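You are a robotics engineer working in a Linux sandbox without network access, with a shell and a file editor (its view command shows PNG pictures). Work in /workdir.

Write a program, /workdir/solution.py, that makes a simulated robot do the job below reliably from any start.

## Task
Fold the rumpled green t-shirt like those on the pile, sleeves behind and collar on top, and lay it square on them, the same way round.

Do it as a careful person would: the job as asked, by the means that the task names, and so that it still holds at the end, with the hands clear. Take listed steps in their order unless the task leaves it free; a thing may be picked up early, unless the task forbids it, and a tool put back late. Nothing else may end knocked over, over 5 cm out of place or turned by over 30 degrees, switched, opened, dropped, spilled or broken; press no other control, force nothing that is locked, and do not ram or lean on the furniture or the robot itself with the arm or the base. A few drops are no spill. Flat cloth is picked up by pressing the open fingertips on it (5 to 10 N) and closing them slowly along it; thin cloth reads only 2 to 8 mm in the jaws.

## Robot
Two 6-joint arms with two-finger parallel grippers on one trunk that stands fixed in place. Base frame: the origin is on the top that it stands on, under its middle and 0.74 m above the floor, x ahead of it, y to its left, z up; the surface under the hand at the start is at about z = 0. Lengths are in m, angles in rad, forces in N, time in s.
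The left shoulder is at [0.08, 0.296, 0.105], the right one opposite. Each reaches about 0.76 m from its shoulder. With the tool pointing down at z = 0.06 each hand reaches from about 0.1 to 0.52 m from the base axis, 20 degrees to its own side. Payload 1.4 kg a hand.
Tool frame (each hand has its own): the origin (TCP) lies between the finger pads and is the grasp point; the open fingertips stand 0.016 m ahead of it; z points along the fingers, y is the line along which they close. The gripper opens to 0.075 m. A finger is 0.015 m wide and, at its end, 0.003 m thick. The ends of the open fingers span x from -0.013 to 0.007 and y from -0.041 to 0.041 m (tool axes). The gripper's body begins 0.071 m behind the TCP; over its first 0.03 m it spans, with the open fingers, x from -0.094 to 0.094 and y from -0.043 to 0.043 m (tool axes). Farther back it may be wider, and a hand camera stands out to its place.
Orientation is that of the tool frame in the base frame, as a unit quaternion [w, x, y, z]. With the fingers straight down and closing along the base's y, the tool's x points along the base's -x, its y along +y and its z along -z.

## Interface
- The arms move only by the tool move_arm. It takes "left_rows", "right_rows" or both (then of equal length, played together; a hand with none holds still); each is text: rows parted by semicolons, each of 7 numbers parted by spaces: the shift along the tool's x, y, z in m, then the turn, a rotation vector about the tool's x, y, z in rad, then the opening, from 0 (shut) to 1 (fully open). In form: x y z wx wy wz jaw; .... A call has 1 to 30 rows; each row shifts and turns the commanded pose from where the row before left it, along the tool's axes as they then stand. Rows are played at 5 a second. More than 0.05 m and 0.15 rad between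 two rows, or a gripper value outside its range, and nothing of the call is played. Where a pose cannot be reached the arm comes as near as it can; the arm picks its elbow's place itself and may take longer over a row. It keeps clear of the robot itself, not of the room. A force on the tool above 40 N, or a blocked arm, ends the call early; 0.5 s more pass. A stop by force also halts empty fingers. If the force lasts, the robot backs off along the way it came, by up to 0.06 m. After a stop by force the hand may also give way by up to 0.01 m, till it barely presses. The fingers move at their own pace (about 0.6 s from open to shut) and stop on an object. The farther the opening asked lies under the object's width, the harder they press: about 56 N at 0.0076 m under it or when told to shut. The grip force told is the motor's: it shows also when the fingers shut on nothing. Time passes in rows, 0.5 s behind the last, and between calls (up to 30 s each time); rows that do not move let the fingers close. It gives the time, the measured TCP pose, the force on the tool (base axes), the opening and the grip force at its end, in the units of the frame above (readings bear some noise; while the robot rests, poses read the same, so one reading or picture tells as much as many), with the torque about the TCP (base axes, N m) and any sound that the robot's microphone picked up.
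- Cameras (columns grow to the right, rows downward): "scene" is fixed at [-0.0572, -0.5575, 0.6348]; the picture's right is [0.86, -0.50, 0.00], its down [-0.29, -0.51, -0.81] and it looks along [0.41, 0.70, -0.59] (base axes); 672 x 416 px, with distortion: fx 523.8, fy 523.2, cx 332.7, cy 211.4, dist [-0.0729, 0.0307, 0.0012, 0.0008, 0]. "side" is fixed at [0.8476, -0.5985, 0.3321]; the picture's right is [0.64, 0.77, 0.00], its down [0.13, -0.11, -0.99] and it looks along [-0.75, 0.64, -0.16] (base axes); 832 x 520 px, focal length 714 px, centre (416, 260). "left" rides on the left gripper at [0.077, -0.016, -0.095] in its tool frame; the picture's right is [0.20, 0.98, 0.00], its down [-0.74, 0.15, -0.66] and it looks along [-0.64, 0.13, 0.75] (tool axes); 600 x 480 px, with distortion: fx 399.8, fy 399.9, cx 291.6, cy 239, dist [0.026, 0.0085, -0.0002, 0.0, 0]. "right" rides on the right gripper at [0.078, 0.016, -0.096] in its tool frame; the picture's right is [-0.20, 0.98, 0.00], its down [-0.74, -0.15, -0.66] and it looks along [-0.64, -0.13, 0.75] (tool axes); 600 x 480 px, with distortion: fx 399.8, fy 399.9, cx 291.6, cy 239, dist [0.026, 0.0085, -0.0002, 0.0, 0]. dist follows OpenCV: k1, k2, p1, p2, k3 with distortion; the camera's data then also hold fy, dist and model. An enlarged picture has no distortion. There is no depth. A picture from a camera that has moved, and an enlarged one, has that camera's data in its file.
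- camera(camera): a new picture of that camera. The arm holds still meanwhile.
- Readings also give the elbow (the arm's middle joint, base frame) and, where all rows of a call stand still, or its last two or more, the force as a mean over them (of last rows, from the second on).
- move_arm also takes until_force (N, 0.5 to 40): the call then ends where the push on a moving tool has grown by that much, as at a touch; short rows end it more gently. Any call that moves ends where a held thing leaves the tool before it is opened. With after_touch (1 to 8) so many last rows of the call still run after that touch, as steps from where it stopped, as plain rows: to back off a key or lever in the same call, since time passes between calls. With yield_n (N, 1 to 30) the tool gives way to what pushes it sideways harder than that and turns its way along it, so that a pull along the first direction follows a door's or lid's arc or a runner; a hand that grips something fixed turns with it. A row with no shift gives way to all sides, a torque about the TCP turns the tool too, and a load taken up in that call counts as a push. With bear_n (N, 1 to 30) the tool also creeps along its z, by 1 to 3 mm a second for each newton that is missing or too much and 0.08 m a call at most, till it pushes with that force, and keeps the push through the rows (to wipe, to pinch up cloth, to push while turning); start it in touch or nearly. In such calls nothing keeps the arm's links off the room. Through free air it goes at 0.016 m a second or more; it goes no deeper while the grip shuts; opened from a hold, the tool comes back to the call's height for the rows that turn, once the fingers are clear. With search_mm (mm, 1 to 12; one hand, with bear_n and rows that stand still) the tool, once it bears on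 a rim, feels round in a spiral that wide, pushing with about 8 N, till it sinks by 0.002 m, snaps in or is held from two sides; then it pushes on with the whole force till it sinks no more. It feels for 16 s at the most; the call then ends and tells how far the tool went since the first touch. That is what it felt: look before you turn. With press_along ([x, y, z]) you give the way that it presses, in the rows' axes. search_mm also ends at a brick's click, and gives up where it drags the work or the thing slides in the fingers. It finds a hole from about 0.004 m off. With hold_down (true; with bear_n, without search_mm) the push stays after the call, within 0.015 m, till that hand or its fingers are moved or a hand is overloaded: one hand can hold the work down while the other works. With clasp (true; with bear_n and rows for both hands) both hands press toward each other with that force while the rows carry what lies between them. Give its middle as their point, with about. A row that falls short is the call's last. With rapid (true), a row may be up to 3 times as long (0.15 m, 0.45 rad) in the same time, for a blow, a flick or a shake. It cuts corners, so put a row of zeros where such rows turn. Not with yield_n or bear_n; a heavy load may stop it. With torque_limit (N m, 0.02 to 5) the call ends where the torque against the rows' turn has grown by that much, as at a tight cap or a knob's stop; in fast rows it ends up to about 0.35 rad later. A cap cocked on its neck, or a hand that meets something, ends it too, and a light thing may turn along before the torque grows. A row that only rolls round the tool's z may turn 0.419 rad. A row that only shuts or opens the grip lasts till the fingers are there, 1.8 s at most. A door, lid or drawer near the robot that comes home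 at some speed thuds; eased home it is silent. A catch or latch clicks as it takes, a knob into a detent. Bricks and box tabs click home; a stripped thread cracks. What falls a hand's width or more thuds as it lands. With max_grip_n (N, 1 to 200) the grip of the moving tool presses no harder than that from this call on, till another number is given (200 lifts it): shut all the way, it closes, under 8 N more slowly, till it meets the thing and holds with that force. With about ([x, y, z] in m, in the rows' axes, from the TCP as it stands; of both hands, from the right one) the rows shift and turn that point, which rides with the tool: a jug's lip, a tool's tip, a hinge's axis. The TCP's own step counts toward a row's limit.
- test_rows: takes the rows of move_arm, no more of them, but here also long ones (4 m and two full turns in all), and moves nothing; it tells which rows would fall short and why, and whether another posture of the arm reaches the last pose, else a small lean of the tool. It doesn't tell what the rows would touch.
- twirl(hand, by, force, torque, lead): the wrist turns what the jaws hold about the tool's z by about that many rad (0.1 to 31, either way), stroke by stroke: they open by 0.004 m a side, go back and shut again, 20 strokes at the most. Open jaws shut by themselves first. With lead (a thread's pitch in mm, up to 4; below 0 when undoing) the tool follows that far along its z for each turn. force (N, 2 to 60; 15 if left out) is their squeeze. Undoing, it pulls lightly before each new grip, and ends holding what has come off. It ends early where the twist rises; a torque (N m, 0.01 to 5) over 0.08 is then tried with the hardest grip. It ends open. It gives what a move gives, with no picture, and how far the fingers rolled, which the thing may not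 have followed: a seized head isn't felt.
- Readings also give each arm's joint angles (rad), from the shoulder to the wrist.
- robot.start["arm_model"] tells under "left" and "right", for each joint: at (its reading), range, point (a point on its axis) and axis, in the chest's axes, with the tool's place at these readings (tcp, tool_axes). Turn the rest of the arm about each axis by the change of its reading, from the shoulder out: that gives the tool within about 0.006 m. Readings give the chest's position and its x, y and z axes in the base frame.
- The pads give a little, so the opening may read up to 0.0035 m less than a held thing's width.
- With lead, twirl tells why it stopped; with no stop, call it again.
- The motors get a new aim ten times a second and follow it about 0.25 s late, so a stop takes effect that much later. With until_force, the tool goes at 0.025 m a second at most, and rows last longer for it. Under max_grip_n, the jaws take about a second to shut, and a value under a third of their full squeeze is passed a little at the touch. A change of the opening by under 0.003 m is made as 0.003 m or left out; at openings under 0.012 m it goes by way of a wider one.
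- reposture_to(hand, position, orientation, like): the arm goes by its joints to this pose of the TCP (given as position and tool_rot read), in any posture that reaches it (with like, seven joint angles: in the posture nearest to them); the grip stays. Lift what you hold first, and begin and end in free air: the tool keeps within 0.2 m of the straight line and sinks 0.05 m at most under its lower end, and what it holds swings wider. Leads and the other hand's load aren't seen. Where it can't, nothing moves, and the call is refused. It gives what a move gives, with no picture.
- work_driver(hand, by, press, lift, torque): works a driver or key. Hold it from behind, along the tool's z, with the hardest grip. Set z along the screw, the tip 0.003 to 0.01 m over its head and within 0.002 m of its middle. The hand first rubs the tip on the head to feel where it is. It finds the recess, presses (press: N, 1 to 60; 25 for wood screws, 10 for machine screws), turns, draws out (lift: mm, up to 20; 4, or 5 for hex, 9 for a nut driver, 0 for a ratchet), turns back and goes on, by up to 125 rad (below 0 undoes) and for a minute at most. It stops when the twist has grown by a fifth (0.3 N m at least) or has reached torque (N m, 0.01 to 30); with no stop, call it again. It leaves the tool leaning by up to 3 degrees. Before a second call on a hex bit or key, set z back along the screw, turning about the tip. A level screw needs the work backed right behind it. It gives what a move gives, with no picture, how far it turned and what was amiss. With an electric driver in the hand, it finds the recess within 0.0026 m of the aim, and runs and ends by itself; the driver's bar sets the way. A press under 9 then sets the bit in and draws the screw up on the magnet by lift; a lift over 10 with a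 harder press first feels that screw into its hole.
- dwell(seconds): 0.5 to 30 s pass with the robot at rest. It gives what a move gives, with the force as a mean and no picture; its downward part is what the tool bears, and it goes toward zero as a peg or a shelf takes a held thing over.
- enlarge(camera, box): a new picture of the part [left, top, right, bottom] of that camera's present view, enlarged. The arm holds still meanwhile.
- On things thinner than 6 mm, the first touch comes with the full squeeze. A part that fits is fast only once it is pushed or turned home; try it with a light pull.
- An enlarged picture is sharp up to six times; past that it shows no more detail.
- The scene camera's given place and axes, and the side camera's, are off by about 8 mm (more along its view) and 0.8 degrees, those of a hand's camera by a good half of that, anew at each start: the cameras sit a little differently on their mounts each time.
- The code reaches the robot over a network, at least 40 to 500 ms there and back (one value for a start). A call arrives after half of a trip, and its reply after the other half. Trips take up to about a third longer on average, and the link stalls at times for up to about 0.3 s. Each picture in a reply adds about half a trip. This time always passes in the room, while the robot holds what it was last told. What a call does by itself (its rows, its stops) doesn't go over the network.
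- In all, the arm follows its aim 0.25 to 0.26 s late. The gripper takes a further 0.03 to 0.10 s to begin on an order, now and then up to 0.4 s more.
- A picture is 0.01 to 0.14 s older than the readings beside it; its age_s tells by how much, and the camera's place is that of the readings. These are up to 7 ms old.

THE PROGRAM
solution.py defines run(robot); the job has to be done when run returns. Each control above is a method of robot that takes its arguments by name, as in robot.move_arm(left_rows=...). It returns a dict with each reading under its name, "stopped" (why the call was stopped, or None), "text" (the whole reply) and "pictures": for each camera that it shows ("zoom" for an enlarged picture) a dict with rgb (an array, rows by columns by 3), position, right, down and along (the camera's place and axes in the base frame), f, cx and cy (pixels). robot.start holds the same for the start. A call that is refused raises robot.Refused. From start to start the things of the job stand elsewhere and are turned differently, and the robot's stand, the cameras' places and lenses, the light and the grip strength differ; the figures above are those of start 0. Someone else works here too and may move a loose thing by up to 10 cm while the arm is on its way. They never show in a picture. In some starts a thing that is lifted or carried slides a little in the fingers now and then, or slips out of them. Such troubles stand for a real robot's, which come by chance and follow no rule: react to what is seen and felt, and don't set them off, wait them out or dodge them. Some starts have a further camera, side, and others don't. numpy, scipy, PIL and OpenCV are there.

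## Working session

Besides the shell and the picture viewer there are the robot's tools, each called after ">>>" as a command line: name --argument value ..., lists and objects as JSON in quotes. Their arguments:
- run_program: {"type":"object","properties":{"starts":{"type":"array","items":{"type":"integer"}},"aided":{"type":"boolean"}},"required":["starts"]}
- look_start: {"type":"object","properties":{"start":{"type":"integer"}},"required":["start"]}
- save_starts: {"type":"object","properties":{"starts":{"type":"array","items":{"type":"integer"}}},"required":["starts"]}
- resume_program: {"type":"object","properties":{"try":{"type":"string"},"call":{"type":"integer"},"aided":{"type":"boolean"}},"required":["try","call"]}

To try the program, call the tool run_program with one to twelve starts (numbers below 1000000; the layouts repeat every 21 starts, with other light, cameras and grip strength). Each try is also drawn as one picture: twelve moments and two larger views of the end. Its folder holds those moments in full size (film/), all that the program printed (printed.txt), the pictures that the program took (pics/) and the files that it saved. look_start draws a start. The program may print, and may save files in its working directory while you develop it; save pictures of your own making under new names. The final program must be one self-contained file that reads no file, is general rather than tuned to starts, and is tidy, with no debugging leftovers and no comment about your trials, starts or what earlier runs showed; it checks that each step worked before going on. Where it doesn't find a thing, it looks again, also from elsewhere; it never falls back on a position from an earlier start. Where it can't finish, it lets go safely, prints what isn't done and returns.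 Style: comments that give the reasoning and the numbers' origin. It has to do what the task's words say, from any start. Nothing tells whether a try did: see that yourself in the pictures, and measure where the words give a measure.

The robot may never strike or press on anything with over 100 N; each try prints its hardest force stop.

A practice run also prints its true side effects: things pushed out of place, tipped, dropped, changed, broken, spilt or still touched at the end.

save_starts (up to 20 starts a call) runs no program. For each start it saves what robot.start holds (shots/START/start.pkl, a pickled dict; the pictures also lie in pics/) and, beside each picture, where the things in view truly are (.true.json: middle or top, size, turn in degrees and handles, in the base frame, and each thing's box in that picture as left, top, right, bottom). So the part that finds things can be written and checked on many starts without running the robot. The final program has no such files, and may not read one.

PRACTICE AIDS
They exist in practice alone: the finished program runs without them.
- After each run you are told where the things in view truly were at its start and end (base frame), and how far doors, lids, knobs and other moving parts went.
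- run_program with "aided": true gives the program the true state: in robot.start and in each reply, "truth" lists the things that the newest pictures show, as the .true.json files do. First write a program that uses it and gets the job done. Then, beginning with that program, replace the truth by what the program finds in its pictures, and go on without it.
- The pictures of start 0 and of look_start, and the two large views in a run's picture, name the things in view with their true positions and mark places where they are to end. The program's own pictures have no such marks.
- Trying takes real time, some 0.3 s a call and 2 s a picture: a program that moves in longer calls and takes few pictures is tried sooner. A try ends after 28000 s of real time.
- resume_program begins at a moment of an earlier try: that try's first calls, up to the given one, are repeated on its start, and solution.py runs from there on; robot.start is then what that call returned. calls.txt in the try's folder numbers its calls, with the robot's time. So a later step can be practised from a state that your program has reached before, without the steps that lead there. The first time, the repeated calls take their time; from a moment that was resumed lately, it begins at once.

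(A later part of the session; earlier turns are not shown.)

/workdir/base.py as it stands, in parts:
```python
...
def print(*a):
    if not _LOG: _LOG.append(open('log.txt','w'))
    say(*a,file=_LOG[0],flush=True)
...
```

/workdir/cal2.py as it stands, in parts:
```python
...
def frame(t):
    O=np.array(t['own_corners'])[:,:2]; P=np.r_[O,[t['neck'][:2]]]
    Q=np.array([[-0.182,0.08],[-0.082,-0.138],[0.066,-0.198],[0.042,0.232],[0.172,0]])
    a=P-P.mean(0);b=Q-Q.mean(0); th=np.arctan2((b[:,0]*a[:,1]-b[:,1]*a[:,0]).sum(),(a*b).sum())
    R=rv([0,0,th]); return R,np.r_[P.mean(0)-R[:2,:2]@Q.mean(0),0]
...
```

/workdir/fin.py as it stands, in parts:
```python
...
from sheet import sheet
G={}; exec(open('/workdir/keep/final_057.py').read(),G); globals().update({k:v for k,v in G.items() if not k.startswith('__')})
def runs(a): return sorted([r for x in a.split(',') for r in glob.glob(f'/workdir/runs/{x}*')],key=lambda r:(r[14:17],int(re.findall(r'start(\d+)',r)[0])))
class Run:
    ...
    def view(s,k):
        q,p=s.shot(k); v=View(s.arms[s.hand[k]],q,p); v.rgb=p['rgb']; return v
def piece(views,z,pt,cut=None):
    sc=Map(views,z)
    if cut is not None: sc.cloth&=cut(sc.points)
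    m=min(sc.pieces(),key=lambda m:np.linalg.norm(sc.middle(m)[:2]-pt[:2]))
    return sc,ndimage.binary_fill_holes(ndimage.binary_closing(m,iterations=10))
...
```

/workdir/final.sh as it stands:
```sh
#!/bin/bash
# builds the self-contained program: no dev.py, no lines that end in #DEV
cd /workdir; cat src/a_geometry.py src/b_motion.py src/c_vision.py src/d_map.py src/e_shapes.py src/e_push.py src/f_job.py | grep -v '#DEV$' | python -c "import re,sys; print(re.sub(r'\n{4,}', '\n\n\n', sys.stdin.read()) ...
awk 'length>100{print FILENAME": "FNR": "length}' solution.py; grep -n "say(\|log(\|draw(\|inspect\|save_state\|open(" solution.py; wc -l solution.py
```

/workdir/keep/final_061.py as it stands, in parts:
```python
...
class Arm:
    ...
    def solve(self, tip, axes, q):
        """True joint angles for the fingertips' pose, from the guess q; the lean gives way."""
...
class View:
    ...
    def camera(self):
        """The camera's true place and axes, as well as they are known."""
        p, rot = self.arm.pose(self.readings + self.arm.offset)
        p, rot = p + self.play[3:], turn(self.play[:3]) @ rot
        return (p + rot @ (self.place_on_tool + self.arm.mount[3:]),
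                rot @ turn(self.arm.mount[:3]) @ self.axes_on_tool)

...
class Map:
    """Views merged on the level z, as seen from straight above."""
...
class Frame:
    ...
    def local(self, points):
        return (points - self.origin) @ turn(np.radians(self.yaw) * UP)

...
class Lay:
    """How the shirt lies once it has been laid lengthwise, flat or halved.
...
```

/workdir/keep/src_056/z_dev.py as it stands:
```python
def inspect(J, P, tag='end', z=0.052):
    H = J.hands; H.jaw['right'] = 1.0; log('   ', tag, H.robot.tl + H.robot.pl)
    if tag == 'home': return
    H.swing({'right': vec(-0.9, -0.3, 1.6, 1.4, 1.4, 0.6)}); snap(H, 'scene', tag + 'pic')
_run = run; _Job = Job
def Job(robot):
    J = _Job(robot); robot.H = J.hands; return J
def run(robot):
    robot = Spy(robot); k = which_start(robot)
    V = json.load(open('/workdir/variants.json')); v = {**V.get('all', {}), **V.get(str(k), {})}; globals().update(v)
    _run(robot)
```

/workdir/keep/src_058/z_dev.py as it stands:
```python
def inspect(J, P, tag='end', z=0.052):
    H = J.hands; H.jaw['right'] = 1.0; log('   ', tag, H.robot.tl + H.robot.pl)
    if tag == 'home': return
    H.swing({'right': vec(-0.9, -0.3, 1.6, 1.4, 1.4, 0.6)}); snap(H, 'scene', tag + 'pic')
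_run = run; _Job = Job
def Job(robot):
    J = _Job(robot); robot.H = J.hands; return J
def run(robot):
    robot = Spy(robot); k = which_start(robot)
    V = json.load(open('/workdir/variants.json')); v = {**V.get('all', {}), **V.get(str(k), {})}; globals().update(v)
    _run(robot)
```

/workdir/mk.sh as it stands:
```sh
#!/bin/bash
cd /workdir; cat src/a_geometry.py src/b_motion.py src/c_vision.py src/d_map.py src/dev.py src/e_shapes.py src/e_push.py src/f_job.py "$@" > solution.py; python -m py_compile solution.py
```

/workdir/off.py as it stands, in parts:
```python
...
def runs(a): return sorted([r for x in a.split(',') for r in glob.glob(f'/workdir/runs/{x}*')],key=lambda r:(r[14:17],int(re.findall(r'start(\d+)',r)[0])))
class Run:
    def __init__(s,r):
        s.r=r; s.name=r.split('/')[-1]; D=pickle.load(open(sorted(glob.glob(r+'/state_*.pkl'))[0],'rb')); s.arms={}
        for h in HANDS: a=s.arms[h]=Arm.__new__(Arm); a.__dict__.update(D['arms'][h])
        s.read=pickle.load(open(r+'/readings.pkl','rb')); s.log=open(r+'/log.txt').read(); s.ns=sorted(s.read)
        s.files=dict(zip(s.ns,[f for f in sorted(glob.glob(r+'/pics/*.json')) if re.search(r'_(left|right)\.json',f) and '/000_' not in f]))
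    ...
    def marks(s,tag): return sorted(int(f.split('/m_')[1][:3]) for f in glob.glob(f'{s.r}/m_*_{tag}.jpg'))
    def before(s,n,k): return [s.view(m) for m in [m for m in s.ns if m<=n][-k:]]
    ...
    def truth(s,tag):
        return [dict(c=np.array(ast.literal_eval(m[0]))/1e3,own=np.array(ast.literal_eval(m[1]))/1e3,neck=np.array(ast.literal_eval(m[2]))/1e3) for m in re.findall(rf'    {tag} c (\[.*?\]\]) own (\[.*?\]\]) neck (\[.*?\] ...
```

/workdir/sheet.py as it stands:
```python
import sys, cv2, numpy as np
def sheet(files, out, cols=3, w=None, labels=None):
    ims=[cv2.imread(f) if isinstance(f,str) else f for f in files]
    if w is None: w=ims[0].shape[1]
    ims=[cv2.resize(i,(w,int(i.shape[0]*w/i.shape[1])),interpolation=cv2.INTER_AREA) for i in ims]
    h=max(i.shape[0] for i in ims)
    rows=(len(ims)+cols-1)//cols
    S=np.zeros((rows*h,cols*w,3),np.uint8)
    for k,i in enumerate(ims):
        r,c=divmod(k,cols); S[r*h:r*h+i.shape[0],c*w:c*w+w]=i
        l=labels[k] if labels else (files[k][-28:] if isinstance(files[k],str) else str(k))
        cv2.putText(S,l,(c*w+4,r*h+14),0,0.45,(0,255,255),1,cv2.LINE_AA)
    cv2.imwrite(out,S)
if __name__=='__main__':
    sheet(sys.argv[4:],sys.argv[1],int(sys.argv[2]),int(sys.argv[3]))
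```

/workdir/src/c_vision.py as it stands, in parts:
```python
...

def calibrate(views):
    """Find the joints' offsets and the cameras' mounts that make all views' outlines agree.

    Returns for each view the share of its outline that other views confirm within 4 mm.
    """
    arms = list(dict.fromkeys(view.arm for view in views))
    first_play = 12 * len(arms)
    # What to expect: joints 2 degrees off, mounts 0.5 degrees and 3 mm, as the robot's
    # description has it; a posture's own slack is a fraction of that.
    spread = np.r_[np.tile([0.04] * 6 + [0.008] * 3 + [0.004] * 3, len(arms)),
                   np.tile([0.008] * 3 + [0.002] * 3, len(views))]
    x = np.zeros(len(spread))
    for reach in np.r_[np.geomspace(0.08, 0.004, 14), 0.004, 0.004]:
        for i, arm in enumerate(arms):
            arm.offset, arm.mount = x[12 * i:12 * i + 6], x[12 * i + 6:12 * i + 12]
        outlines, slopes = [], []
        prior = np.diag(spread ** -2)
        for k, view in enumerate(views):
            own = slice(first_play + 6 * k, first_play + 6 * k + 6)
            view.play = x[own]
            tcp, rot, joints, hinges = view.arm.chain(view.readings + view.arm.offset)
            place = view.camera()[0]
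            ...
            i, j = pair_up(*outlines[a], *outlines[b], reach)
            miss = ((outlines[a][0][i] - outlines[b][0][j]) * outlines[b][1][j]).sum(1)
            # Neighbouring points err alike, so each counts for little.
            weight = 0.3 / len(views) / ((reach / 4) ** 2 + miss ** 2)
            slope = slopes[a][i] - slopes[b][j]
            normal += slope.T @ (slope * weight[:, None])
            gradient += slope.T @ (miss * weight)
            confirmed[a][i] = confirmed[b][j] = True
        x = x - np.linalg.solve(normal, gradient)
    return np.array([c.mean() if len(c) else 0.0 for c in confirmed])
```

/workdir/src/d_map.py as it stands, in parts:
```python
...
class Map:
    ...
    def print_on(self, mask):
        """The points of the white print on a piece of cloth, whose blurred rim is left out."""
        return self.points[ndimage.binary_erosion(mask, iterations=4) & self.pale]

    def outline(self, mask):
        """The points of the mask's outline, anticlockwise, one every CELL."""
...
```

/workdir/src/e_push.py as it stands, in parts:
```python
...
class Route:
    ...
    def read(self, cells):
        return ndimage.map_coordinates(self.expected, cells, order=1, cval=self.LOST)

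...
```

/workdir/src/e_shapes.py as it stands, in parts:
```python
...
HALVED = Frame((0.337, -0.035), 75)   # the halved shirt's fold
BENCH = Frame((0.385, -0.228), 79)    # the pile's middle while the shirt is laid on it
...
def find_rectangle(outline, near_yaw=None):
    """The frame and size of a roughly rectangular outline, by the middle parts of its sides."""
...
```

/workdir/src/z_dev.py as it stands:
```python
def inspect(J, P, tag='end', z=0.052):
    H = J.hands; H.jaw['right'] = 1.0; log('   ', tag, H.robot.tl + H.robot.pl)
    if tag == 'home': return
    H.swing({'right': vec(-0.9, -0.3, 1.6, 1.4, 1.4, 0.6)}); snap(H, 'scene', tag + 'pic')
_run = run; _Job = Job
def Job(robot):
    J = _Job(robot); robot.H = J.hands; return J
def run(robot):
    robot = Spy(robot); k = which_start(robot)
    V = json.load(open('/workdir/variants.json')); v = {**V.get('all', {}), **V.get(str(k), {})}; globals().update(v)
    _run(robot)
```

View /workdir/runs/061_start42000/film.png

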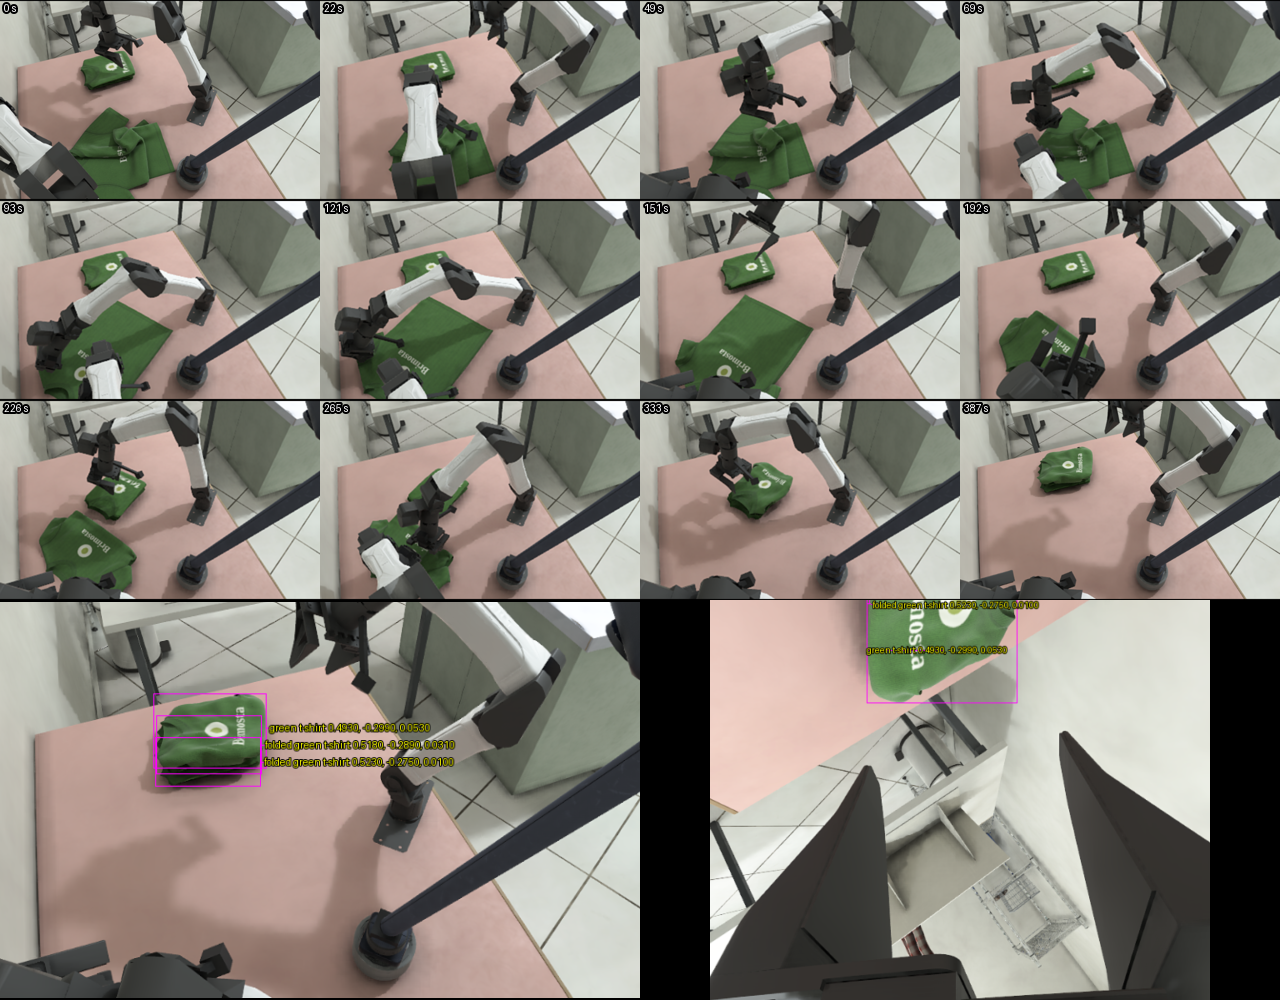

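```bash
cd /workdir && cat > t56.py <<'E'
import glob,re,sys,numpy as np
for r in sorted([r for x in sys.argv[1].split(',') for r in glob.glob(f'runs/{x}*')]):
    L=[l.split() for l in open(r+'/calls.txt')]; t=np.array([float(l[1]) for l in L]); d=np.diff(np.r_[0,t]); cam=[l[3]=='camera' for l in L]
    P=[i for i in range(len(L)-1) if cam[i] and cam[i+1]]
    s=[]
    for i in P:
        j=next(k for k in range(i+2,len(L)) if cam[k]); s.append(j-i-2)
    i=P[-1]; print(r[5:],s,' '.join(f'{x:.1f}' for x in d[i+2:i+22]))
E
python t56.py 057,058,061
```

```text
057_start3003 [16, 14, 29] 2.0 1.0 0.9 1.6 1.5 1.6 1.5 1.5 1.6 4.1 0.9 5.4 2.8 3.5 3.5 5.7 2.2 4.6 3.6 7.0
057_start3004 [17, 14, 26] 1.5 1.5 1.4 1.4 1.5 1.4 4.2 0.8 5.3 2.7 3.4 3.6 5.6 2.0 4.5 3.5 6.9 6.6 6.7 6.6
057_start3005 [18, 15, 26] 1.9 1.1 1.8 1.7 1.9 1.7 4.2 1.2 5.6 2.9 3.8 3.6 6.4 2.3 4.9 3.7 7.1 6.9 7.0 6.9
057_start3006 [17, 15, 28] 1.9 1.2 1.1 1.7 1.7 1.7 1.7 1.8 4.2 1.2 5.9 2.9 3.8 3.5 5.9 2.4 4.7 3.7 7.1 6.9
057_start3007 [17, 14, 26] 2.0 1.2 1.7 1.8 1.8 1.7 4.4 1.2 5.6 2.9 3.8 3.7 1.3 2.5 4.8 3.9 7.2 7.0 6.9 7.0
057_start3008 [17, 13, 26] 1.4 0.8 1.4 1.4 1.4 1.3 4.0 0.8 5.5 2.6 3.5 3.2 1.0 2.0 4.6 3.4 6.8 6.6 6.6 6.6
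057_start3009 [17, 14, 27] 1.7 0.9 1.0 1.5 1.5 1.5 1.5 4.0 0.9 5.3 2.8 3.5 3.4 5.7 2.2 4.6 3.5 6.9 6.7 6.7
057_start3010 [15, 12, 25] 1.5 1.4 1.5 1.5 1.5 3.1 1.4 5.4 2.7 3.5 3.4 5.7 2.2 4.6 3.5 6.8 6.7 6.7 6.7 6.7
057_start3011 [15, 15, 28] 1.4 0.9 0.9 1.5 1.4 1.5 1.5 1.4 4.0 0.8 5.4 2.7 3.5 3.3 6.1 2.1 4.5 3.5 6.9 6.6
057_start3012 [17, 13, 27] 1.6 1.1 1.6 1.7 1.6 1.7 1.6 3.5 1.0 5.6 2.8 3.7 3.4 5.8 2.3 4.9 3.6 7.1 6.8 6.9
057_start3013 [18, 13, 28] 1.6 1.0 1.0 1.5 1.6 1.6 1.5 1.6 4.1 1.0 5.3 2.8 3.6 3.4 1.6 2.2 4.8 3.5 7.0 6.8
057_start3014 [17, 14, 26] 1.7 1.1 1.6 1.7 1.6 1.7 3.6 1.1 5.5 2.9 3.6 3.7 5.9 2.2 4.7 3.7 7.0 6.8 6.9 6.8
058_start3015 [17, 15, 28] 1.3 0.8 0.8 1.4 1.4 1.5 1.4 1.5 3.2 1.3 5.2 2.6 3.5 3.2 5.6 2.0 4.4 3.4 6.8 6.6
058_start3016 [16, 15, 28] 1.4 0.8 0.8 1.4 1.4 1.4 1.5 1.3 3.4 1.4 5.3 2.6 3.5 3.2 1.1 2.0 4.5 3.4 6.8 6.6
058_start3017 [17, 14, 28] 1.4 0.9 0.8 1.5 1.4 1.4 1.5 1.4 4.0 0.9 5.3 2.6 3.5 3.3 5.6 2.1 4.5 3.5 6.8 6.6
058_start3018 [17, 12, 25] 1.2 1.4 1.4 1.5 1.3 3.6 1.3 5.3 2.6 3.4 3.1 1.2 2.1 4.4 3.3 6.8 6.6 6.5 6.6 6.6
058_start3019 [17, 15, 25] 2.0 1.8 1.9 1.9 2.0 4.3 1.4 6.3 3.1 3.9 3.9 1.4 2.6 5.0 3.8 7.3 7.2 7.0 7.1 7.0
058_start3020 [17, 15, 29] 1.4 0.8 0.8 1.4 1.5 1.4 1.4 1.4 1.4 3.4 0.8 5.4 2.7 3.4 3.6 1.0 2.0 4.4 3.5 6.7
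058_start3021 [17, 15, 25] 1.5 1.5 1.5 1.5 1.5 2.9 0.9 5.6 2.7 3.6 3.4 1.1 2.1 4.5 3.6 6.8 6.7 6.7 6.7 6.7
058_start3022 [18, 14, 26] 1.4 0.8 1.3 1.4 1.3 1.4 3.2 0.8 5.2 2.5 3.4 3.4 5.6 2.0 4.4 3.4 6.7 6.6 6.6 6.5
058_start3023 [17, 15, 28] 1.4 0.9 0.8 1.4 1.5 1.4 1.5 1.4 4.0 0.8 5.3 2.6 3.5 3.2 5.8 2.2 4.4 3.5 6.9 6.6
058_start4107 [15, 14, 27] 1.5 0.8 0.8 1.4 1.5 1.4 1.4 3.9 1.0 5.5 2.6 3.5 3.2 1.0 2.0 4.5 3.4 6.8 6.7 6.6
058_start5218 [18, 13, 25] 1.6 1.5 1.4 1.5 1.4 4.0 0.9 5.2 2.7 3.5 3.3 1.0 2.2 4.6 3.5 6.8 6.6 6.7 6.6 6.6
058_start6329 [17, 14, 27] 1.8 1.0 1.1 1.6 1.7 1.6 1.7 4.2 1.2 5.6 2.9 3.7 3.6 1.3 2.3 4.7 3.8 7.0 6.9 6.9
061_start42000 [17, 15, 14, 35] 1.4 0.8 0.7 1.4 1.4 1.4 1.3 1.4 1.4 3.9 0.8 1.3 0.8 1.4 1.4 3.2 0.8 5.3 2.6 3.3
061_start42001 [16, 14, 28] 1.4 0.9 0.8 1.4 1.5 1.4 1.4 1.5 3.9 0.9 5.4 2.7 3.5 3.2 5.7 2.0 4.3 3.4 6.8 6.7
061_start42002 [17, 15, 27] 1.6 1.0 1.6 1.6 1.6 1.6 1.6 4.2 1.0 5.5 2.8 3.6 3.5 1.2 2.2 4.6 3.6 7.1 6.8 6.8
061_start42003 [17, 13, 26] 1.6 1.5 1.6 1.5 1.6 1.5 4.1 1.0 5.3 2.8 3.6 3.6 5.8 2.1 4.6 3.5 6.9 6.7 6.8 6.7
061_start42004 [16, 14, 26] 1.6 1.0 1.5 1.5 1.6 1.5 3.5 1.0 5.8 2.8 3.5 3.4 1.1 2.1 4.6 3.7 6.9 6.7 6.8 6.7
061_start42005 [17, 15, 27] 2.0 1.1 1.8 1.7 1.8 1.7 1.8 4.6 1.1 5.6 2.9 3.9 3.5 1.3 2.5 4.7 3.8 7.2 6.9 7.0
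061_start42006 [18, 14, 26] 1.3 0.8 1.5 1.4 1.4 1.4 4.0 0.8 5.5 2.6 3.4 3.3 5.6 2.0 4.4 3.5 6.7 6.7 6.6 6.6
061_start42007 [16, 14, 28] 1.8 1.0 1.2 1.6 1.7 1.7 1.6 1.7 3.2 1.1 5.7 2.9 3.7 3.6 5.8 2.3 4.9 3.7 7.1 6.9
061_start42008 [17, 14, 26] 1.4 1.5 1.4 1.4 1.4 1.4 3.4 0.9 5.2 2.7 3.4 3.2 1.5 2.0 4.2 3.4 6.8 6.7 6.6 6.6
061_start42009 [17, 15, 27] 1.6 1.0 1.6 1.6 1.5 1.7 1.6 4.1 1.0 5.7 2.7 3.7 3.4 6.2 2.0 4.5 3.6 7.0 6.7 6.8
061_start42010 [18, 15, 27] 1.5 1.0 1.5 1.5 1.5 1.5 1.5 3.3 0.9 5.5 2.7 3.5 3.4 5.7 2.2 4.5 3.5 6.9 6.9 6.7
061_start42011 [17, 14, 29] 1.8 1.0 1.0 1.5 1.6 1.6 1.6 1.7 1.5 4.2 1.0 5.4 2.8 3.7 3.4 5.8 2.4 4.6 3.6 6.9
```

```bash
cd /workdir && cat > solution.py <<'E'
import cv2
def run(robot):
    s=robot.start
    print({k:v for k,v in s.items() if 'gap' in k or 'position' in k or 'force' in k})
    for c in ('left','right','scene'): robot.camera(camera=c)
E
```

```text
(no output)
```

>>> resume_program --try "runs/061_start42000" --call 151

```text
start 42000: the program ran to its end; ended at 261 s after 3 calls; force stops 0; side effects: tee pile was pushed out of place; promo tee is still touched; picture: runs/063_start42000/film.png
truly, at the start (base frame, m): green t-shirt middle [0.252, 0.024, 0.009], its own corners (two of the hem, then the upper outer ends) [[0.054, 0.009, 0.002], [0.245, -0.136, 0.002], [0.403, -0.12, 0.002], [0.18, 0.248, 0.003]], the middle of its top edge [0.404, 0.105, 0.002], 64% lying open; folded green t-shirt middle [0.506, -0.296, 0.031], turned -44.0 degrees; folded green t-shirt middle [0.519, -0.294, 0.01], turned -46.0 degrees
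truly, at the end (base frame, m): green t-shirt middle [0.363, 0.077, 0.008], its own corners (two of the hem, then the upper outer ends) [[0.26, 0.156, 0.002], [0.526, 0.125, 0.01], [0.526, 0.041, 0.001], [0.227, 0.141, 0.001]], the middle of its top edge [0.376, 0.199, 0.002], 47% lying open; folded green t-shirt middle [0.403, -0.196, 0.01], turned -11.0 degrees; folded green t-shirt middle [0.392, -0.202, 0.031], turned -9.0 degrees
{'left_position': [0.3038, 0.1671, 0.0186], 'left_wrist_force': [1.4, 0.1, 8.5], 'left_mean force': [0.31, 0.36, 8.67], 'left_finger_gap': 0.0061, 'left_grasp_force': 25.5, 'right_position': [0.2747, 0.0309, 0.0347], 'right_wrist_force': [-1.0, -1.7, 5.7], 'right_mean force': [-0.49, -0.55, 6.4], 'right_finger_gap': 0.004, 'right_grasp_force': 26.1, 'chest position': [-0.0001, 0.0001, 0.105]}
```

```bash
cd /workdir && cp keep/final_061.py solution.py; ls runs | tail -2; d=$(ls -d runs/* | tail -1); cat $d/printed.txt; ls $d/pics; grep -h "shut\|^gaps" runs/05[06]*/log.txt | awk '{printf "%s %.1f %.1f; ", substr($1,1,1),$2*1000,$3*1000; if(NR%6==0) print ""}'
```

```text
061_start42011
063_start42000
{'left_position': [0.3038, 0.1671, 0.0186], 'left_wrist_force': [1.4, 0.1, 8.5], 'left_mean force': [0.31, 0.36, 8.67], 'left_finger_gap': 0.0061, 'left_grasp_force': 25.5, 'right_position': [0.2747, 0.0309, 0.0347], 'right_wrist_force': [-1.0, -1.7, 5.7], 'right_mean force': [-0.49, -0.55, 6.4], 'right_finger_gap': 0.004, 'right_grasp_force': 26.1, 'chest position': [-0.0001, 0.0001, 0.105]}
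182_left.json
182_left.png
183_right.json
183_right.png
184_scene.json
184_scene.png
s 3.5 2.2; g 3.5 2.2; s 3.5 3.8; g 3.5 3.8; s 5.7 5.7; g 5.7 5.7; 
s 2.0 3.6; g 2.0 3.6; s 3.2 3.2; g 3.2 3.2; s 5.8 4.4; g 5.8 4.3; 
s 2.4 2.1; g 2.4 2.1; s 3.2 3.8; g 3.2 3.8; s 6.3 5.3; g 6.3 5.3; 
s 2.2 2.2; g 2.2 2.2; s 3.2 4.0; g 3.2 4.0; s 6.5 6.5; g 6.5 6.5; 
s 3.5 2.3; g 3.5 2.0; s 3.5 3.9; g 3.5 3.9; s 5.9 5.9; g 5.9 5.9; 
s 2.2 2.2; g 2.2 2.2; s 3.6 3.4; g 3.6 3.1; s 6.0 5.5; g 6.0 5.3; 
s 1.8 3.6; g 1.8 3.6; s 3.3 3.6; g 3.3 3.6; s 6.0 6.6; g 6.0 6.6; 
s 2.2 3.7; g 2.2 3.7; s 3.3 3.3; g 3.3 3.3; s 5.9 5.6; g 5.6 5.6; 
s 3.3 2.2; g 3.3 2.2; s 3.3 4.1; g 3.3 4.1; s 6.3 4.8; g 6.3 4.4; 
s 2.4 2.2; g 2.4 1.9; s 3.1 3.4; g 3.1 3.4; s 6.2 4.8; g 6.2 4.8; 
s 3.1 2.2; g 3.1 2.2; s 3.1 3.6; g 3.1 3.6; s 6.0 6.0; g 6.0 6.0; 
s 3.6 2.6; g 3.6 2.4; s 3.1 3.6; g 3.1 3.6; s 5.8 5.8; g 6.2 6.2; 
s 1.8 2.1; g 1.8 2.1; s 3.3 3.3; g 3.3 3.3; s 5.7 4.5; g 5.7 4.5; 
s 3.2 3.8; g 3.2 3.8; s 3.2 3.5; g 3.2 3.5; s 6.1 5.8; g 6.1 5.8; 
s 3.4 2.2; g 3.4 2.1; s 3.5 3.8; g 3.4 3.8; s 5.8 6.2; g 5.8 6.2; 
s 3.5 2.0; g 3.5 2.0; s 3.2 3.8; g 3.2 3.8; s 6.1 5.2; g 6.1 5.2; 
s 2.9 3.7; g 2.9 3.6; s 3.1 3.6; g 3.1 3.6; s 6.1 6.3; g 6.1 6.1; 
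s 2.1 3.6; g 2.1 3.6; s 3.6 3.8; g 3.6 3.8; s 5.9 6.0; g 5.9 6.0; 
s 3.2 2.3; g 3.2 2.1; s 3.2 3.6; g 3.0 3.6; s 5.7 5.9; g 5.5 5.7; 
s 3.4 3.1; g 3.4 3.1; s 3.2 3.7; g 3.2 3.7; s 6.0 5.4; g 5.8 5.4; 
```

```bash
cd /workdir && python -c "
import cv2,glob
from sheet import sheet
f=sorted(glob.glob('runs/063*/pics/*.png')); sheet([cv2.imread(x) for x in f],'v/a.png',3,640,[x[-12:] for x in f])"; grep -h "^gaps" runs/04[2-9]*/log.txt | awk '$2>0.0042 || $3>0.0042 {printf "%.1f/%.1f ", $2*1000,$3*1000}'
```

```text
4.6/6.2 5.6/5.3 5.8/4.8 5.4/6.6 5.5/4.7 5.4/4.8 5.7/6.0 5.9/4.8 5.9/5.9 6.0/6.1 4.3/5.5 5.0/6.5 5.1/3.8 4.1/5.4 4.2/5.3 5.8/5.4 5.7/6.0 5.5/4.2 5.9/4.3 5.9/5.1 6.0/5.5 5.9/4.8 4.5/4.2 5.4/5.4 6.6/5.6 5.4/5.1 3.5/5.9 6.1/5.0 3.6/4.3 4.7/5.2 5.1/5.5 5.0/5.0 5.7/5.7 6.5/5.8 5.6/4.5 6.1/5.1 4.9/2.8 6.3/5.6 30.1/2.9 2.7/4.6 3.8/5.4 2.4/4.3 3.0/4.3 5.6/5.6 6.6/54.7 6.6/54.7 6.6/54.6 7.1/5.8 5.9/55.3 5.9/5.3 6.8/5.4 5.9/5.9 8.2/5.0 30.0/3.6 29.4/3.6 6.0/54.9 6.0/54.9 6.0/55.2 7.2/5.4 5.6/5.9 7.4/55.1 7.4/54.4 7.4/54.8 5.9/54.8 5.9/54.8 5.9/54.8 6.3/54.8 6.3/55.1 6.3/54.8 5.8/3.8 5.8/6.1 6.2/4.8 29.9/2.6 29.9/2.6 30.0/2.9 30.0/2.9 29.5/2.2 
```

View /workdir/v/a.png

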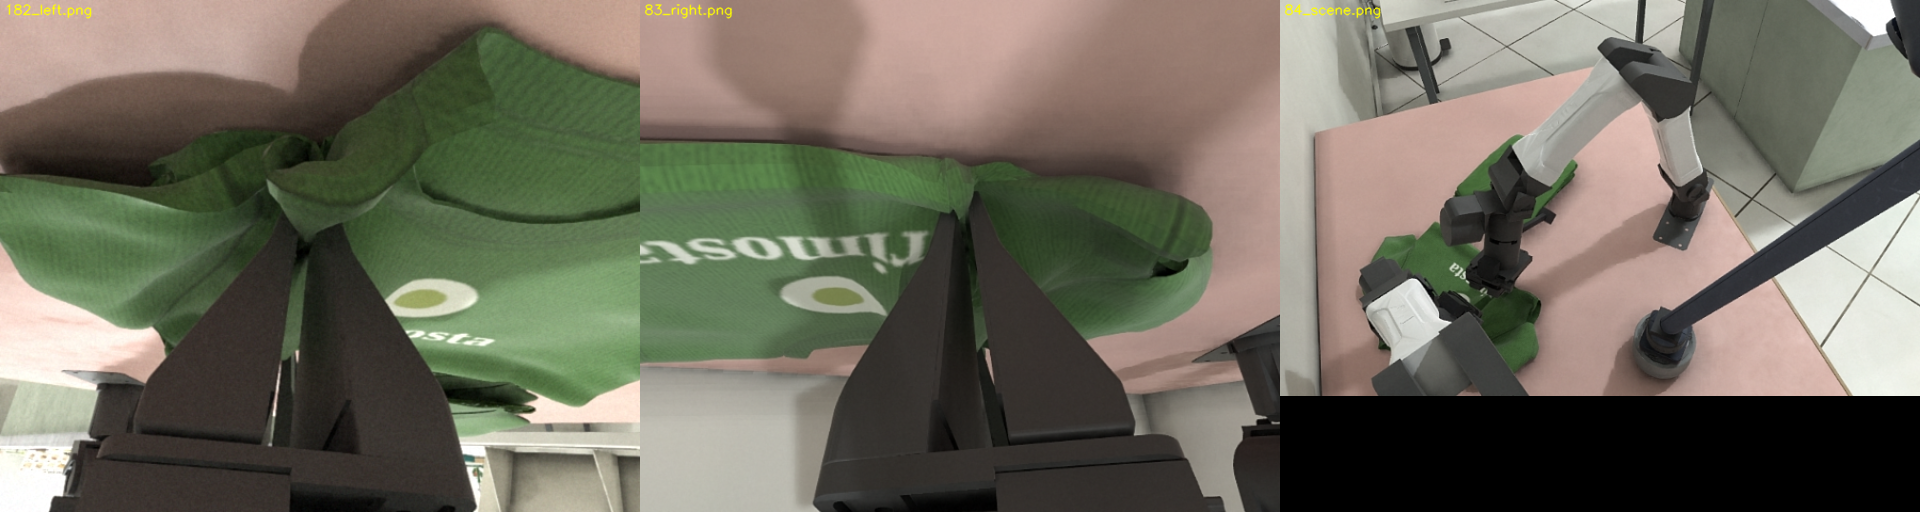

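```bash
cd /workdir && python - <<'E'
import glob,re,cv2,numpy as np
from sheet import sheet
ims=[];lab=[]
for r in sorted(glob.glob('runs/04[2-9]*')+glob.glob('runs/05[06]*')):
    try: L=open(r+'/log.txt').read()
    except: continue
    f=sorted(glob.glob(f'{r}/m_*_stack.jpg'))
    if not f or 'fetched' not in L and 'pile' not in L: continue
    g=re.findall(r'^gaps (\S+) (\S+)',L,re.M)
    if not g: continue
    a,b=map(float,g[-1]); retry=len(g)>1 and max(map(float,g[-2]))>0.05
    if min(a,b)<0.0044 or retry:
        im=cv2.imread(f[0]); I=im.astype(int)
        y=(I[...,2]-I[...,0]>70)&(I[...,1]>180)&(I[...,1]>I[...,2]-15); rr,c=np.nonzero(y)
        ims.append(cv2.getRectSubPix(im,(300,300),((c.min()+c.max())/2,(rr.min()+rr.max())/2))); lab.append(f"{r[5:8]}_{r[14:]} {a*1e3:.1f}/{b*1e3:.1f} {'RETRY '+str([round(float(x)*1e3) for x in g[-2]]) if retry else ''}")
sheet(ims,'v/a.png',6,330,lab); print(lab)
E
```

```text
['042_8 4.3/5.5 ', '043_0 4.1/5.4 ', '043_11 4.2/5.3 ', '043_15 5.5/4.2 ', '043_16 5.9/4.3 ', '044_11 3.5/5.9 ', '044_13 3.6/4.3 ', '046_10 7.1/5.8 RETRY [7, 55]', '046_11 5.9/5.3 RETRY [6, 55]', '046_2 7.2/5.4 RETRY [6, 55]', '046_4 6.3/54.8 RETRY [6, 55]', '050_10 5.8/4.3 ']
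```

View /workdir/v/a.png

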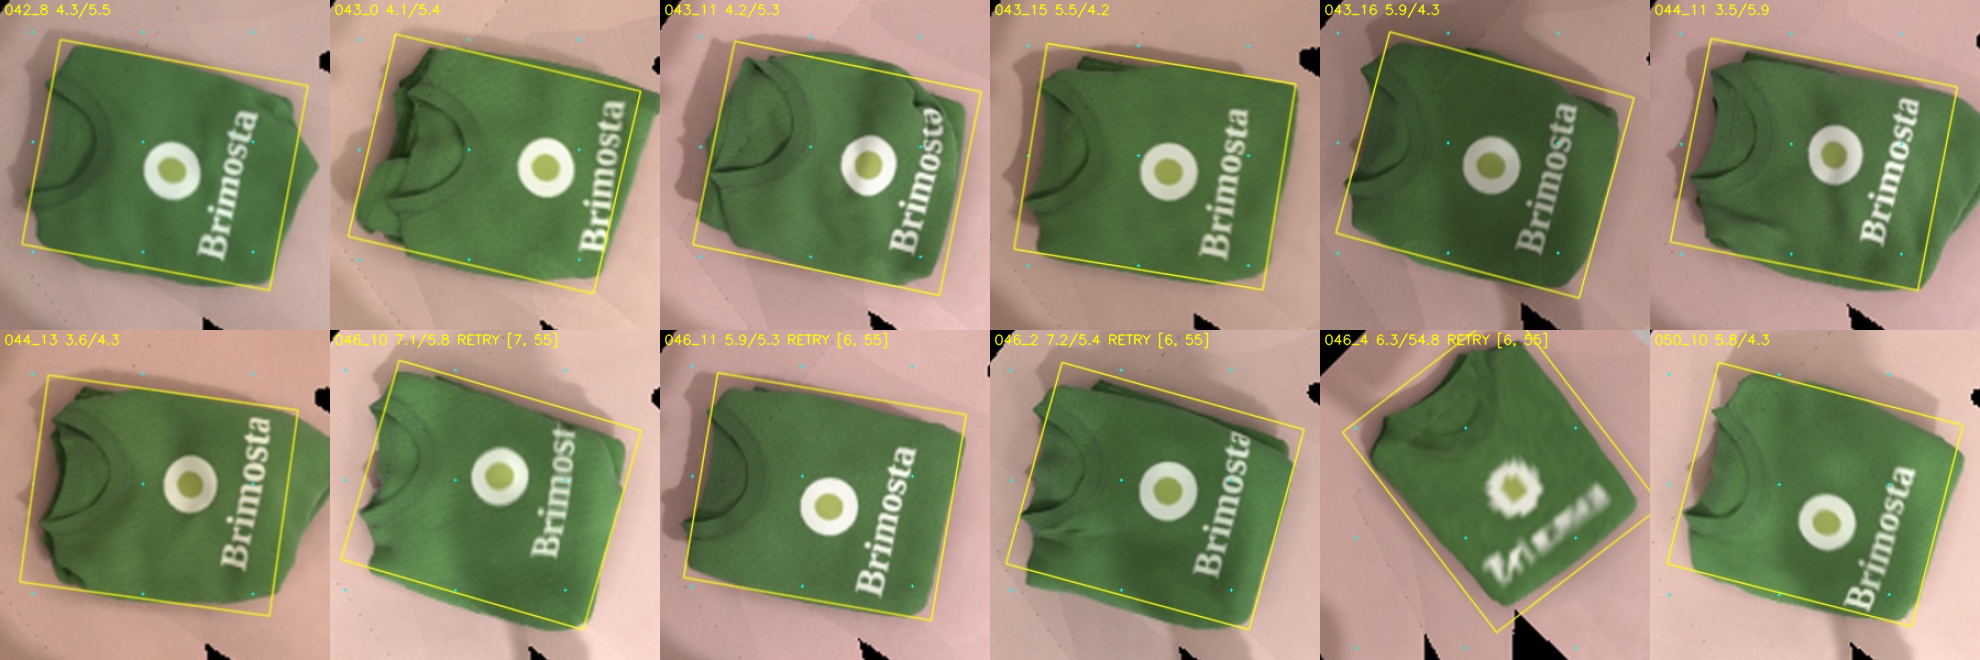

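```bash
cd /workdir && python - <<'E'
p='src/c_vision.py'; s=open(p).read()
old=s[s.index('def calibrate(views):'):s.index('    arms = list(dict.fromkeys')]
new='''def calibrate(views, arms_known=False):
    """Find the joints' offsets and the cameras' mounts that make all views' outlines agree.

    Once the arms are known, only each view's own slack is sought.
    Returns for each view the share of its outline that other views confirm within 4 mm.
    """
'''
s=s.replace(old,new)
s=s.replace('''    x = np.zeros(len(spread))
    for reach in np.r_[np.geomspace(0.08, 0.004, 14), 0.004, 0.004]:
''','''    x, sought = np.zeros(len(spread)), slice(first_play if arms_known else 0, None)
    if arms_known:
        x[:first_play] = np.ravel([(arm.offset, arm.mount) for arm in arms])
    for reach in np.r_[np.geomspace(0.03 if arms_known else 0.08, 0.004, 14), 0.004, 0.004]:
''')
s=s.replace("        x = x - np.linalg.solve(normal, gradient)\n","        x[sought] -= np.linalg.solve(normal[sought, sought], gradient[sought])\n")
open(p,'w').write(s)
E
./mk.sh src/z_dev.py; cat > t57.py <<'E'
from off import *
from multiprocessing import Pool
def one(r):
    R=Run(r); out=[]
    for tag in ('spread','halve'):
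        ms=R.marks(tag); T=R.truth(tag)
        if not ms: continue
        row=[]
        for al in (0,1):
            v=R.before(ms[-1],4)
            if al: calibrate(v,True)
            L=Lay(Map(v)); t=T[-1]; n=L.frame.local(t['neck']); hem=L.frame.local(t['own'][:2])
            row.append([L.miss,L.length,L.length-n[0],L.neck-n[1],L.chest[0]-n[0],L.chest[1]-n[1]]+([hem[:,0].mean(),hem[:,1].mean()] if tag=='spread' else [L.chest[0],L.peaks]))
        out.append(row)
    return out
rs=[r for r in runs('050,056') if glob.glob(r+'/state_*.pkl')]
o=np.array(Pool(2).map(one,rs))*1e3; np.set_printoptions(precision=1,suppress=True,linewidth=150)
print(o.shape,'miss len len-neck neck_t chest_s-neck chest_t-neck hem_s hem_t')
for i,tag in enumerate(('spread','halve')):
    for al in (0,1): print(tag,al,'mean',o[:,i,al].mean(0),'sd',o[:,i,al].std(0),'maxmiss',o[:,i,al,0].max().round(1))
E
time OMP_NUM_THREADS=1 python t57.py; cp keep/final_061.py solution.py
```

```text
multiprocessing.pool.RemoteTraceback: 
"""
Traceback (most recent call last):
  File "/workdir/t57.py", line 10, in one
    v=R.before(ms[-1],4)
  File "/workdir/off.py", line 16, in before
    def before(s,n,k): return [s.view(m) for m in [m for m in s.ns if m<=n][-k:]]
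                               ~~~~~~^^^
  File "/workdir/off.py", line 14, in view
    return View(s.arms[h],q,p)
  File "<string>", line 358, in __init__
AttributeError: 'Arm' object has no attribute 'cast'
"""

The above exception was the direct cause of the following exception:

Traceback (most recent call last):
  File "/workdir/t57.py", line 17, in <module>
    o=np.array(Pool(2).map(one,rs))*1e3; np.set_printoptions(precision=1,suppress=True,linewidth=150)
               ~~~~~~~~~~~^^^^^^^^
AttributeError: 'Arm' object has no attribute 'cast'

real	0m12.379s
user	0m18.033s
sys	0m1.303s
```

```bash
cd /workdir && cat > t58.py <<'E'
from fin import *
def one(r):
    R=Run(r); k=max(i for i,h in enumerate(R.hand) if h=='left')
    bare=[R.view(k-2),R.view(k-1)]; st=[R.view(k+2),R.view(k+3)]
    sc,m=piece(bare,0.038,BENCH.origin,lambda P:HALVED.local(P)[...,0]<-0.045); o=sc.outline(m); fr,L,W=find_rectangle(o,BENCH.yaw); p=fr.local(sc.print_on(m))
    sc,m=piece(st,0.05,fr.origin); o=sc.outline(m); f2,L2,W2=find_rectangle(o,fr.yaw); s,t,_=f2.local(o).T; q=fr.local(sc.print_on(m))
    return R.name+f" W {W*1e3:.0f} print {len(p)} {np.round(p.mean(0)[:2]*1e3)} leftedge-print {(W/2-p[:,1].mean())*1e3:.0f} | shirt print {np.round(q.mean(0)[:2]*1e3)} L,W {L2*1e3:.0f} {W2*1e3:.0f} out {np.round(np.array([s.max()-L2/2,-s.min()-L2/2,t.max()-W2/2,-t.min()-W2/2])*1e3)}"
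for x in Pool(2).map(one,runs('057,058,061')): print(x)
E
OMP_NUM_THREADS=1 python t58.py
```

```text
057_start3003 W 177 print 1250 [-45.   4.] leftedge-print 85 | shirt print [-40.   8.] L,W 225 191 out [7. 3. 1. 2.]
057_start3004 W 174 print 1274 [-45.   3.] leftedge-print 84 | shirt print [-42.  12.] L,W 220 180 out [7. 3. 2. 1.]
057_start3005 W 172 print 1211 [-45.   2.] leftedge-print 84 | shirt print [-31.   4.] L,W 222 183 out [11.  1.  2.  5.]
057_start3006 W 173 print 1245 [-45.   2.] leftedge-print 84 | shirt print [-36.   4.] L,W 224 193 out [9. 3. 1. 2.]
057_start3007 W 175 print 1282 [-46.   4.] leftedge-print 84 | shirt print [-40.  -1.] L,W 215 185 out [8. 4. 2. 3.]
057_start3008 W 173 print 1279 [-45.   3.] leftedge-print 84 | shirt print [-39.   1.] L,W 223 185 out [10.  4.  3.  3.]
057_start3009 W 173 print 1247 [-45.   3.] leftedge-print 84 | shirt print [-40.  10.] L,W 226 182 out [7. 8. 3. 2.]
057_start3010 W 175 print 1289 [-45.   3.] leftedge-print 84 | shirt print [-31.   1.] L,W 226 180 out [10.  3.  2.  3.]
057_start3011 W 172 print 1268 [-45.   3.] leftedge-print 83 | shirt print [-36.   6.] L,W 218 203 out [7. 5. 2. 5.]
057_start3012 W 173 print 1199 [-45.   3.] leftedge-print 84 | shirt print [-31.   4.] L,W 220 186 out [8. 6. 1. 3.]
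057_start3013 W 173 print 1264 [-45.   3.] leftedge-print 84 | shirt print [-32.   5.] L,W 222 194 out [12.  7.  4.  3.]
057_start3014 W 176 print 1312 [-46.   4.] leftedge-print 84 | shirt print [-45.   4.] L,W 218 180 out [5. 4. 4. 2.]
058_start3015 W 178 print 1215 [-45.   4.] leftedge-print 85 | shirt print [-35.  11.] L,W 221 195 out [8. 6. 1. 4.]
058_start3016 W 177 print 1248 [-45.   4.] leftedge-print 85 | shirt print [-37.   2.] L,W 219 187 out [8. 5. 2. 2.]
058_start3017 W 175 print 1298 [-45.   3.] leftedge-print 84 | shirt print [-35.   7.] L,W 227 184 out [8. 2. 1. 6.]
058_start3018 W 174 print 1293 [-45.   3.] leftedge-print 84 | shirt print [-45.   9.] L,W 223 197 out [7. 9. 1. 2.]
058_start3019 W 175 print 1215 [-45.   3.] leftedge-print 85 | shirt print [-26.   4.] L,W 227 179 out [11.  2.  2.  4.]
058_start3020 W 173 print 1198 [-45.   3.] leftedge-print 84 | shirt print [-30.   4.] L,W 221 183 out [10.  7.  1.  2.]
058_start3021 W 175 print 1269 [-45.   3.] leftedge-print 84 | shirt print [-25.  17.] L,W 229 183 out [7. 2. 2. 2.]
058_start3022 W 174 print 1276 [-45.   2.] leftedge-print 85 | shirt print [-33.   5.] L,W 215 181 out [10.  1.  2.  6.]
058_start3023 W 174 print 1240 [-45.   3.] leftedge-print 84 | shirt print [-34.   9.] L,W 226 185 out [11.  2.  1.  4.]
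058_start4107 W 175 print 1231 [-45.   3.] leftedge-print 84 | shirt print [-38.  15.] L,W 225 182 out [8. 1. 1. 4.]
058_start5218 W 173 print 1233 [-45.   2.] leftedge-print 84 | shirt print [-38.  12.] L,W 224 186 out [8. 2. 5. 2.]
058_start6329 W 174 print 1298 [-45.   3.] leftedge-print 84 | shirt print [-39.  11.] L,W 217 188 out [8. 4. 3. 4.]
061_start42000 W 174 print 1333 [-45.   3.] leftedge-print 84 | shirt print [-45.  28.] L,W 226 202 out [ 8.  6.  3. 20.]
061_start42001 W 174 print 1308 [-45.   3.] leftedge-print 84 | shirt print [-36.   3.] L,W 222 194 out [9. 4. 2. 2.]
061_start42002 W 172 print 1232 [-45.   2.] leftedge-print 84 | shirt print [-29.   2.] L,W 220 189 out [9. 2. 2. 6.]
061_start42003 W 173 print 1204 [-45.   2.] leftedge-print 85 | shirt print [-36.   7.] L,W 227 171 out [8. 2. 2. 4.]
061_start42004 W 185 print 1241 [-45.   8.] leftedge-print 85 | shirt print [-31.  -3.] L,W 216 196 out [10.  1.  6.  6.]
061_start42005 W 192 print 1248 [-46.  10.] leftedge-print 85 | shirt print [-28.  -1.] L,W 227 187 out [9. 4. 4. 6.]
061_start42006 W 173 print 1271 [-45.   3.] leftedge-print 84 | shirt print [-35.   7.] L,W 228 181 out [9. 6. 3. 2.]
061_start42007 W 177 print 1280 [-46.   4.] leftedge-print 84 | shirt print [-36.   7.] L,W 224 177 out [8. 4. 3. 5.]
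061_start42008 W 174 print 1256 [-45.   2.] leftedge-print 84 | shirt print [-38.   4.] L,W 215 189 out [7. 1. 2. 3.]
061_start42009 W 172 print 1215 [-45.   3.] leftedge-print 83 | shirt print [-29.   7.] L,W 218 198 out [8. 3. 2. 1.]
061_start42010 W 173 print 1254 [-45.   3.] leftedge-print 84 | shirt print [-36.  10.] L,W 223 178 out [8. 2. 2. 4.]
061_start42011 W 176 print 1259 [-45.   4.] leftedge-print 84 | shirt print [-34.  -4.] L,W 224 184 out [9. 2. 2. 2.]
```

```bash
cd /workdir && sed -i "s/a.__dict__.update(D\['arms'\]\[h\])$/a.cast=0.0; a.__dict__.update(D['arms'][h])/" off.py && ./mk.sh src/z_dev.py && time OMP_NUM_THREADS=1 python t57.py; cp keep/final_061.py solution.py
```

```text
(20, 2, 2, 8) miss len len-neck neck_t chest_s-neck chest_t-neck hem_s hem_t
spread 0 mean [   2.6  418.5   17.5   -5.9 -123.8    1.7   -5.9    9.1] sd [ 1.7  6.4  8.9 11.5 13.9 12.4  7.5  8.2] maxmiss 7.8
spread 1 mean [   2.2  421.5   18.3   -5.7 -123.2    0.6   -3.8   10.7] sd [ 1.4  7.1  8.2 11.9 13.4 12.7  7.2  7.5] maxmiss 7.6
halve 0 mean [   5.3  228.    13.4   -3.9 -143.3    1.6   71.2   10.3] sd [ 0.9  4.2  7.2 10.   7.8 15.3  2.2  1.5] maxmiss 7.0
halve 1 mean [   5.   229.3   14.6   -4.3 -141.2    1.3   73.5   11. ] sd [ 1.   4.4  7.7 11.   8.4 15.3  1.9  1.2] maxmiss 7.3
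real	0m27.388s
user	0m45.951s
sys	0m2.871s
```

```bash
cd /workdir && ./final.sh >/dev/null; cp solution.py /tmp/new.py; cp keep/final_061.py solution.py; sed -i "s#open('/workdir/keep/final_057.py')#open(os.environ.get('SOL','/workdir/keep/final_057.py'))#" fin.py; cat > t59.py <<'E'
from fin import *
def one(r):
    R=Run(r); ks=[i for i in range(14,len(R.hand)-3) if R.hand[i:i+4]==['right','right','left','left']]; out=[]
    for k in (ks[0],ks[-1]):
        row=[]
        for al in (0,1):
            v=[R.view(i) for i in range(k,k+4)]
            if al: calibrate(v,True)
            L=Lay(Map(v)); c=L.frame(*L.chest[:2])
            row.append([L.miss,L.length,L.length-L.chest[0],L.neck-L.chest[1],L.chest[0],L.chest[1],L.peaks,c[0],c[1]])
        out.append(row)
    return out
rs=runs('057,058,061')
o=np.array(Pool(2).map(one,rs))*1e3; np.set_printoptions(precision=1,suppress=True,linewidth=150)
print(o.shape,'miss len len-chest neck-chest_t chest_s chest_t peaks cx cy')
for i,tag in enumerate(('spread','halve')):
    for al in (0,1): print(tag,al,'mean',o[:,i,al].mean(0),'sd',o[:,i,al].std(0),'max',np.sort(o[:,i,al,0])[-3:])
    d=o[:,i,1]-o[:,i,0]; print(' change sd',d.std(0),'max',np.abs(d).max(0))
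print(o[24])
E
SOL=/tmp/new.py OMP_NUM_THREADS=1 python t59.py
```

```text
(36, 2, 2, 9) miss len len-chest neck-chest_t chest_s chest_t peaks cx cy
spread 0 mean [  2.3 422.6 143.8  -5.1 278.8  -6.5  10.7 335.1 109.3] sd [1.6 8.8 6.7 4.1 3.8 5.2 1.1 3.5 2.2] max [5.3 6.  8.8]
spread 1 mean [  1.8 426.4 145.1  -3.4 281.3  -5.6  10.4 335.7 109.3] sd [0.9 8.4 7.3 4.  2.  5.5 1.1 3.4 2.4] max [3.3 4.1 4.4]
 change sd [1.4 3.4 2.  2.6 3.3 2.2 0.7 1.2 1.3] max [ 7.8 13.2  5.1  8.3 15.8 10.   2.   3.   3.1]
halve 0 mean [  5.2 229.1 156.6  -2.   72.4   1.   11.1 364.   32.6] sd [0.8 4.7 3.8 8.2 2.7 4.7 1.  4.5 2.4] max [6.7 6.7 7. ]
halve 1 mean [  5.  230.6 156.6  -2.5  74.    2.1  11.  364.   34.6] sd [0.8 4.4 3.  8.1 3.  4.6 0.8 4.7 3. ] max [6.2 6.4 6.7]
 change sd [0.3 1.6 1.5 2.6 1.2 1.2 0.6 0.8 1.5] max [0.7 5.6 4.  6.4 5.1 3.9 1.2 1.6 5. ]
[[[  8.8 419.3 144.7   2.6 274.6 -10.6  10.3 341.8 113.9]
  [  1.  432.4 147.3  -0.5 285.2  -9.5   9.6 342.3 112.3]]

 [[  5.5 233.6 159.4   0.6  74.2  -6.6   9.3 372.8  32.2]
  [  5.5 237.9 158.7   1.8  79.2  -3.8  10.5 373.4  35.8]]]
```

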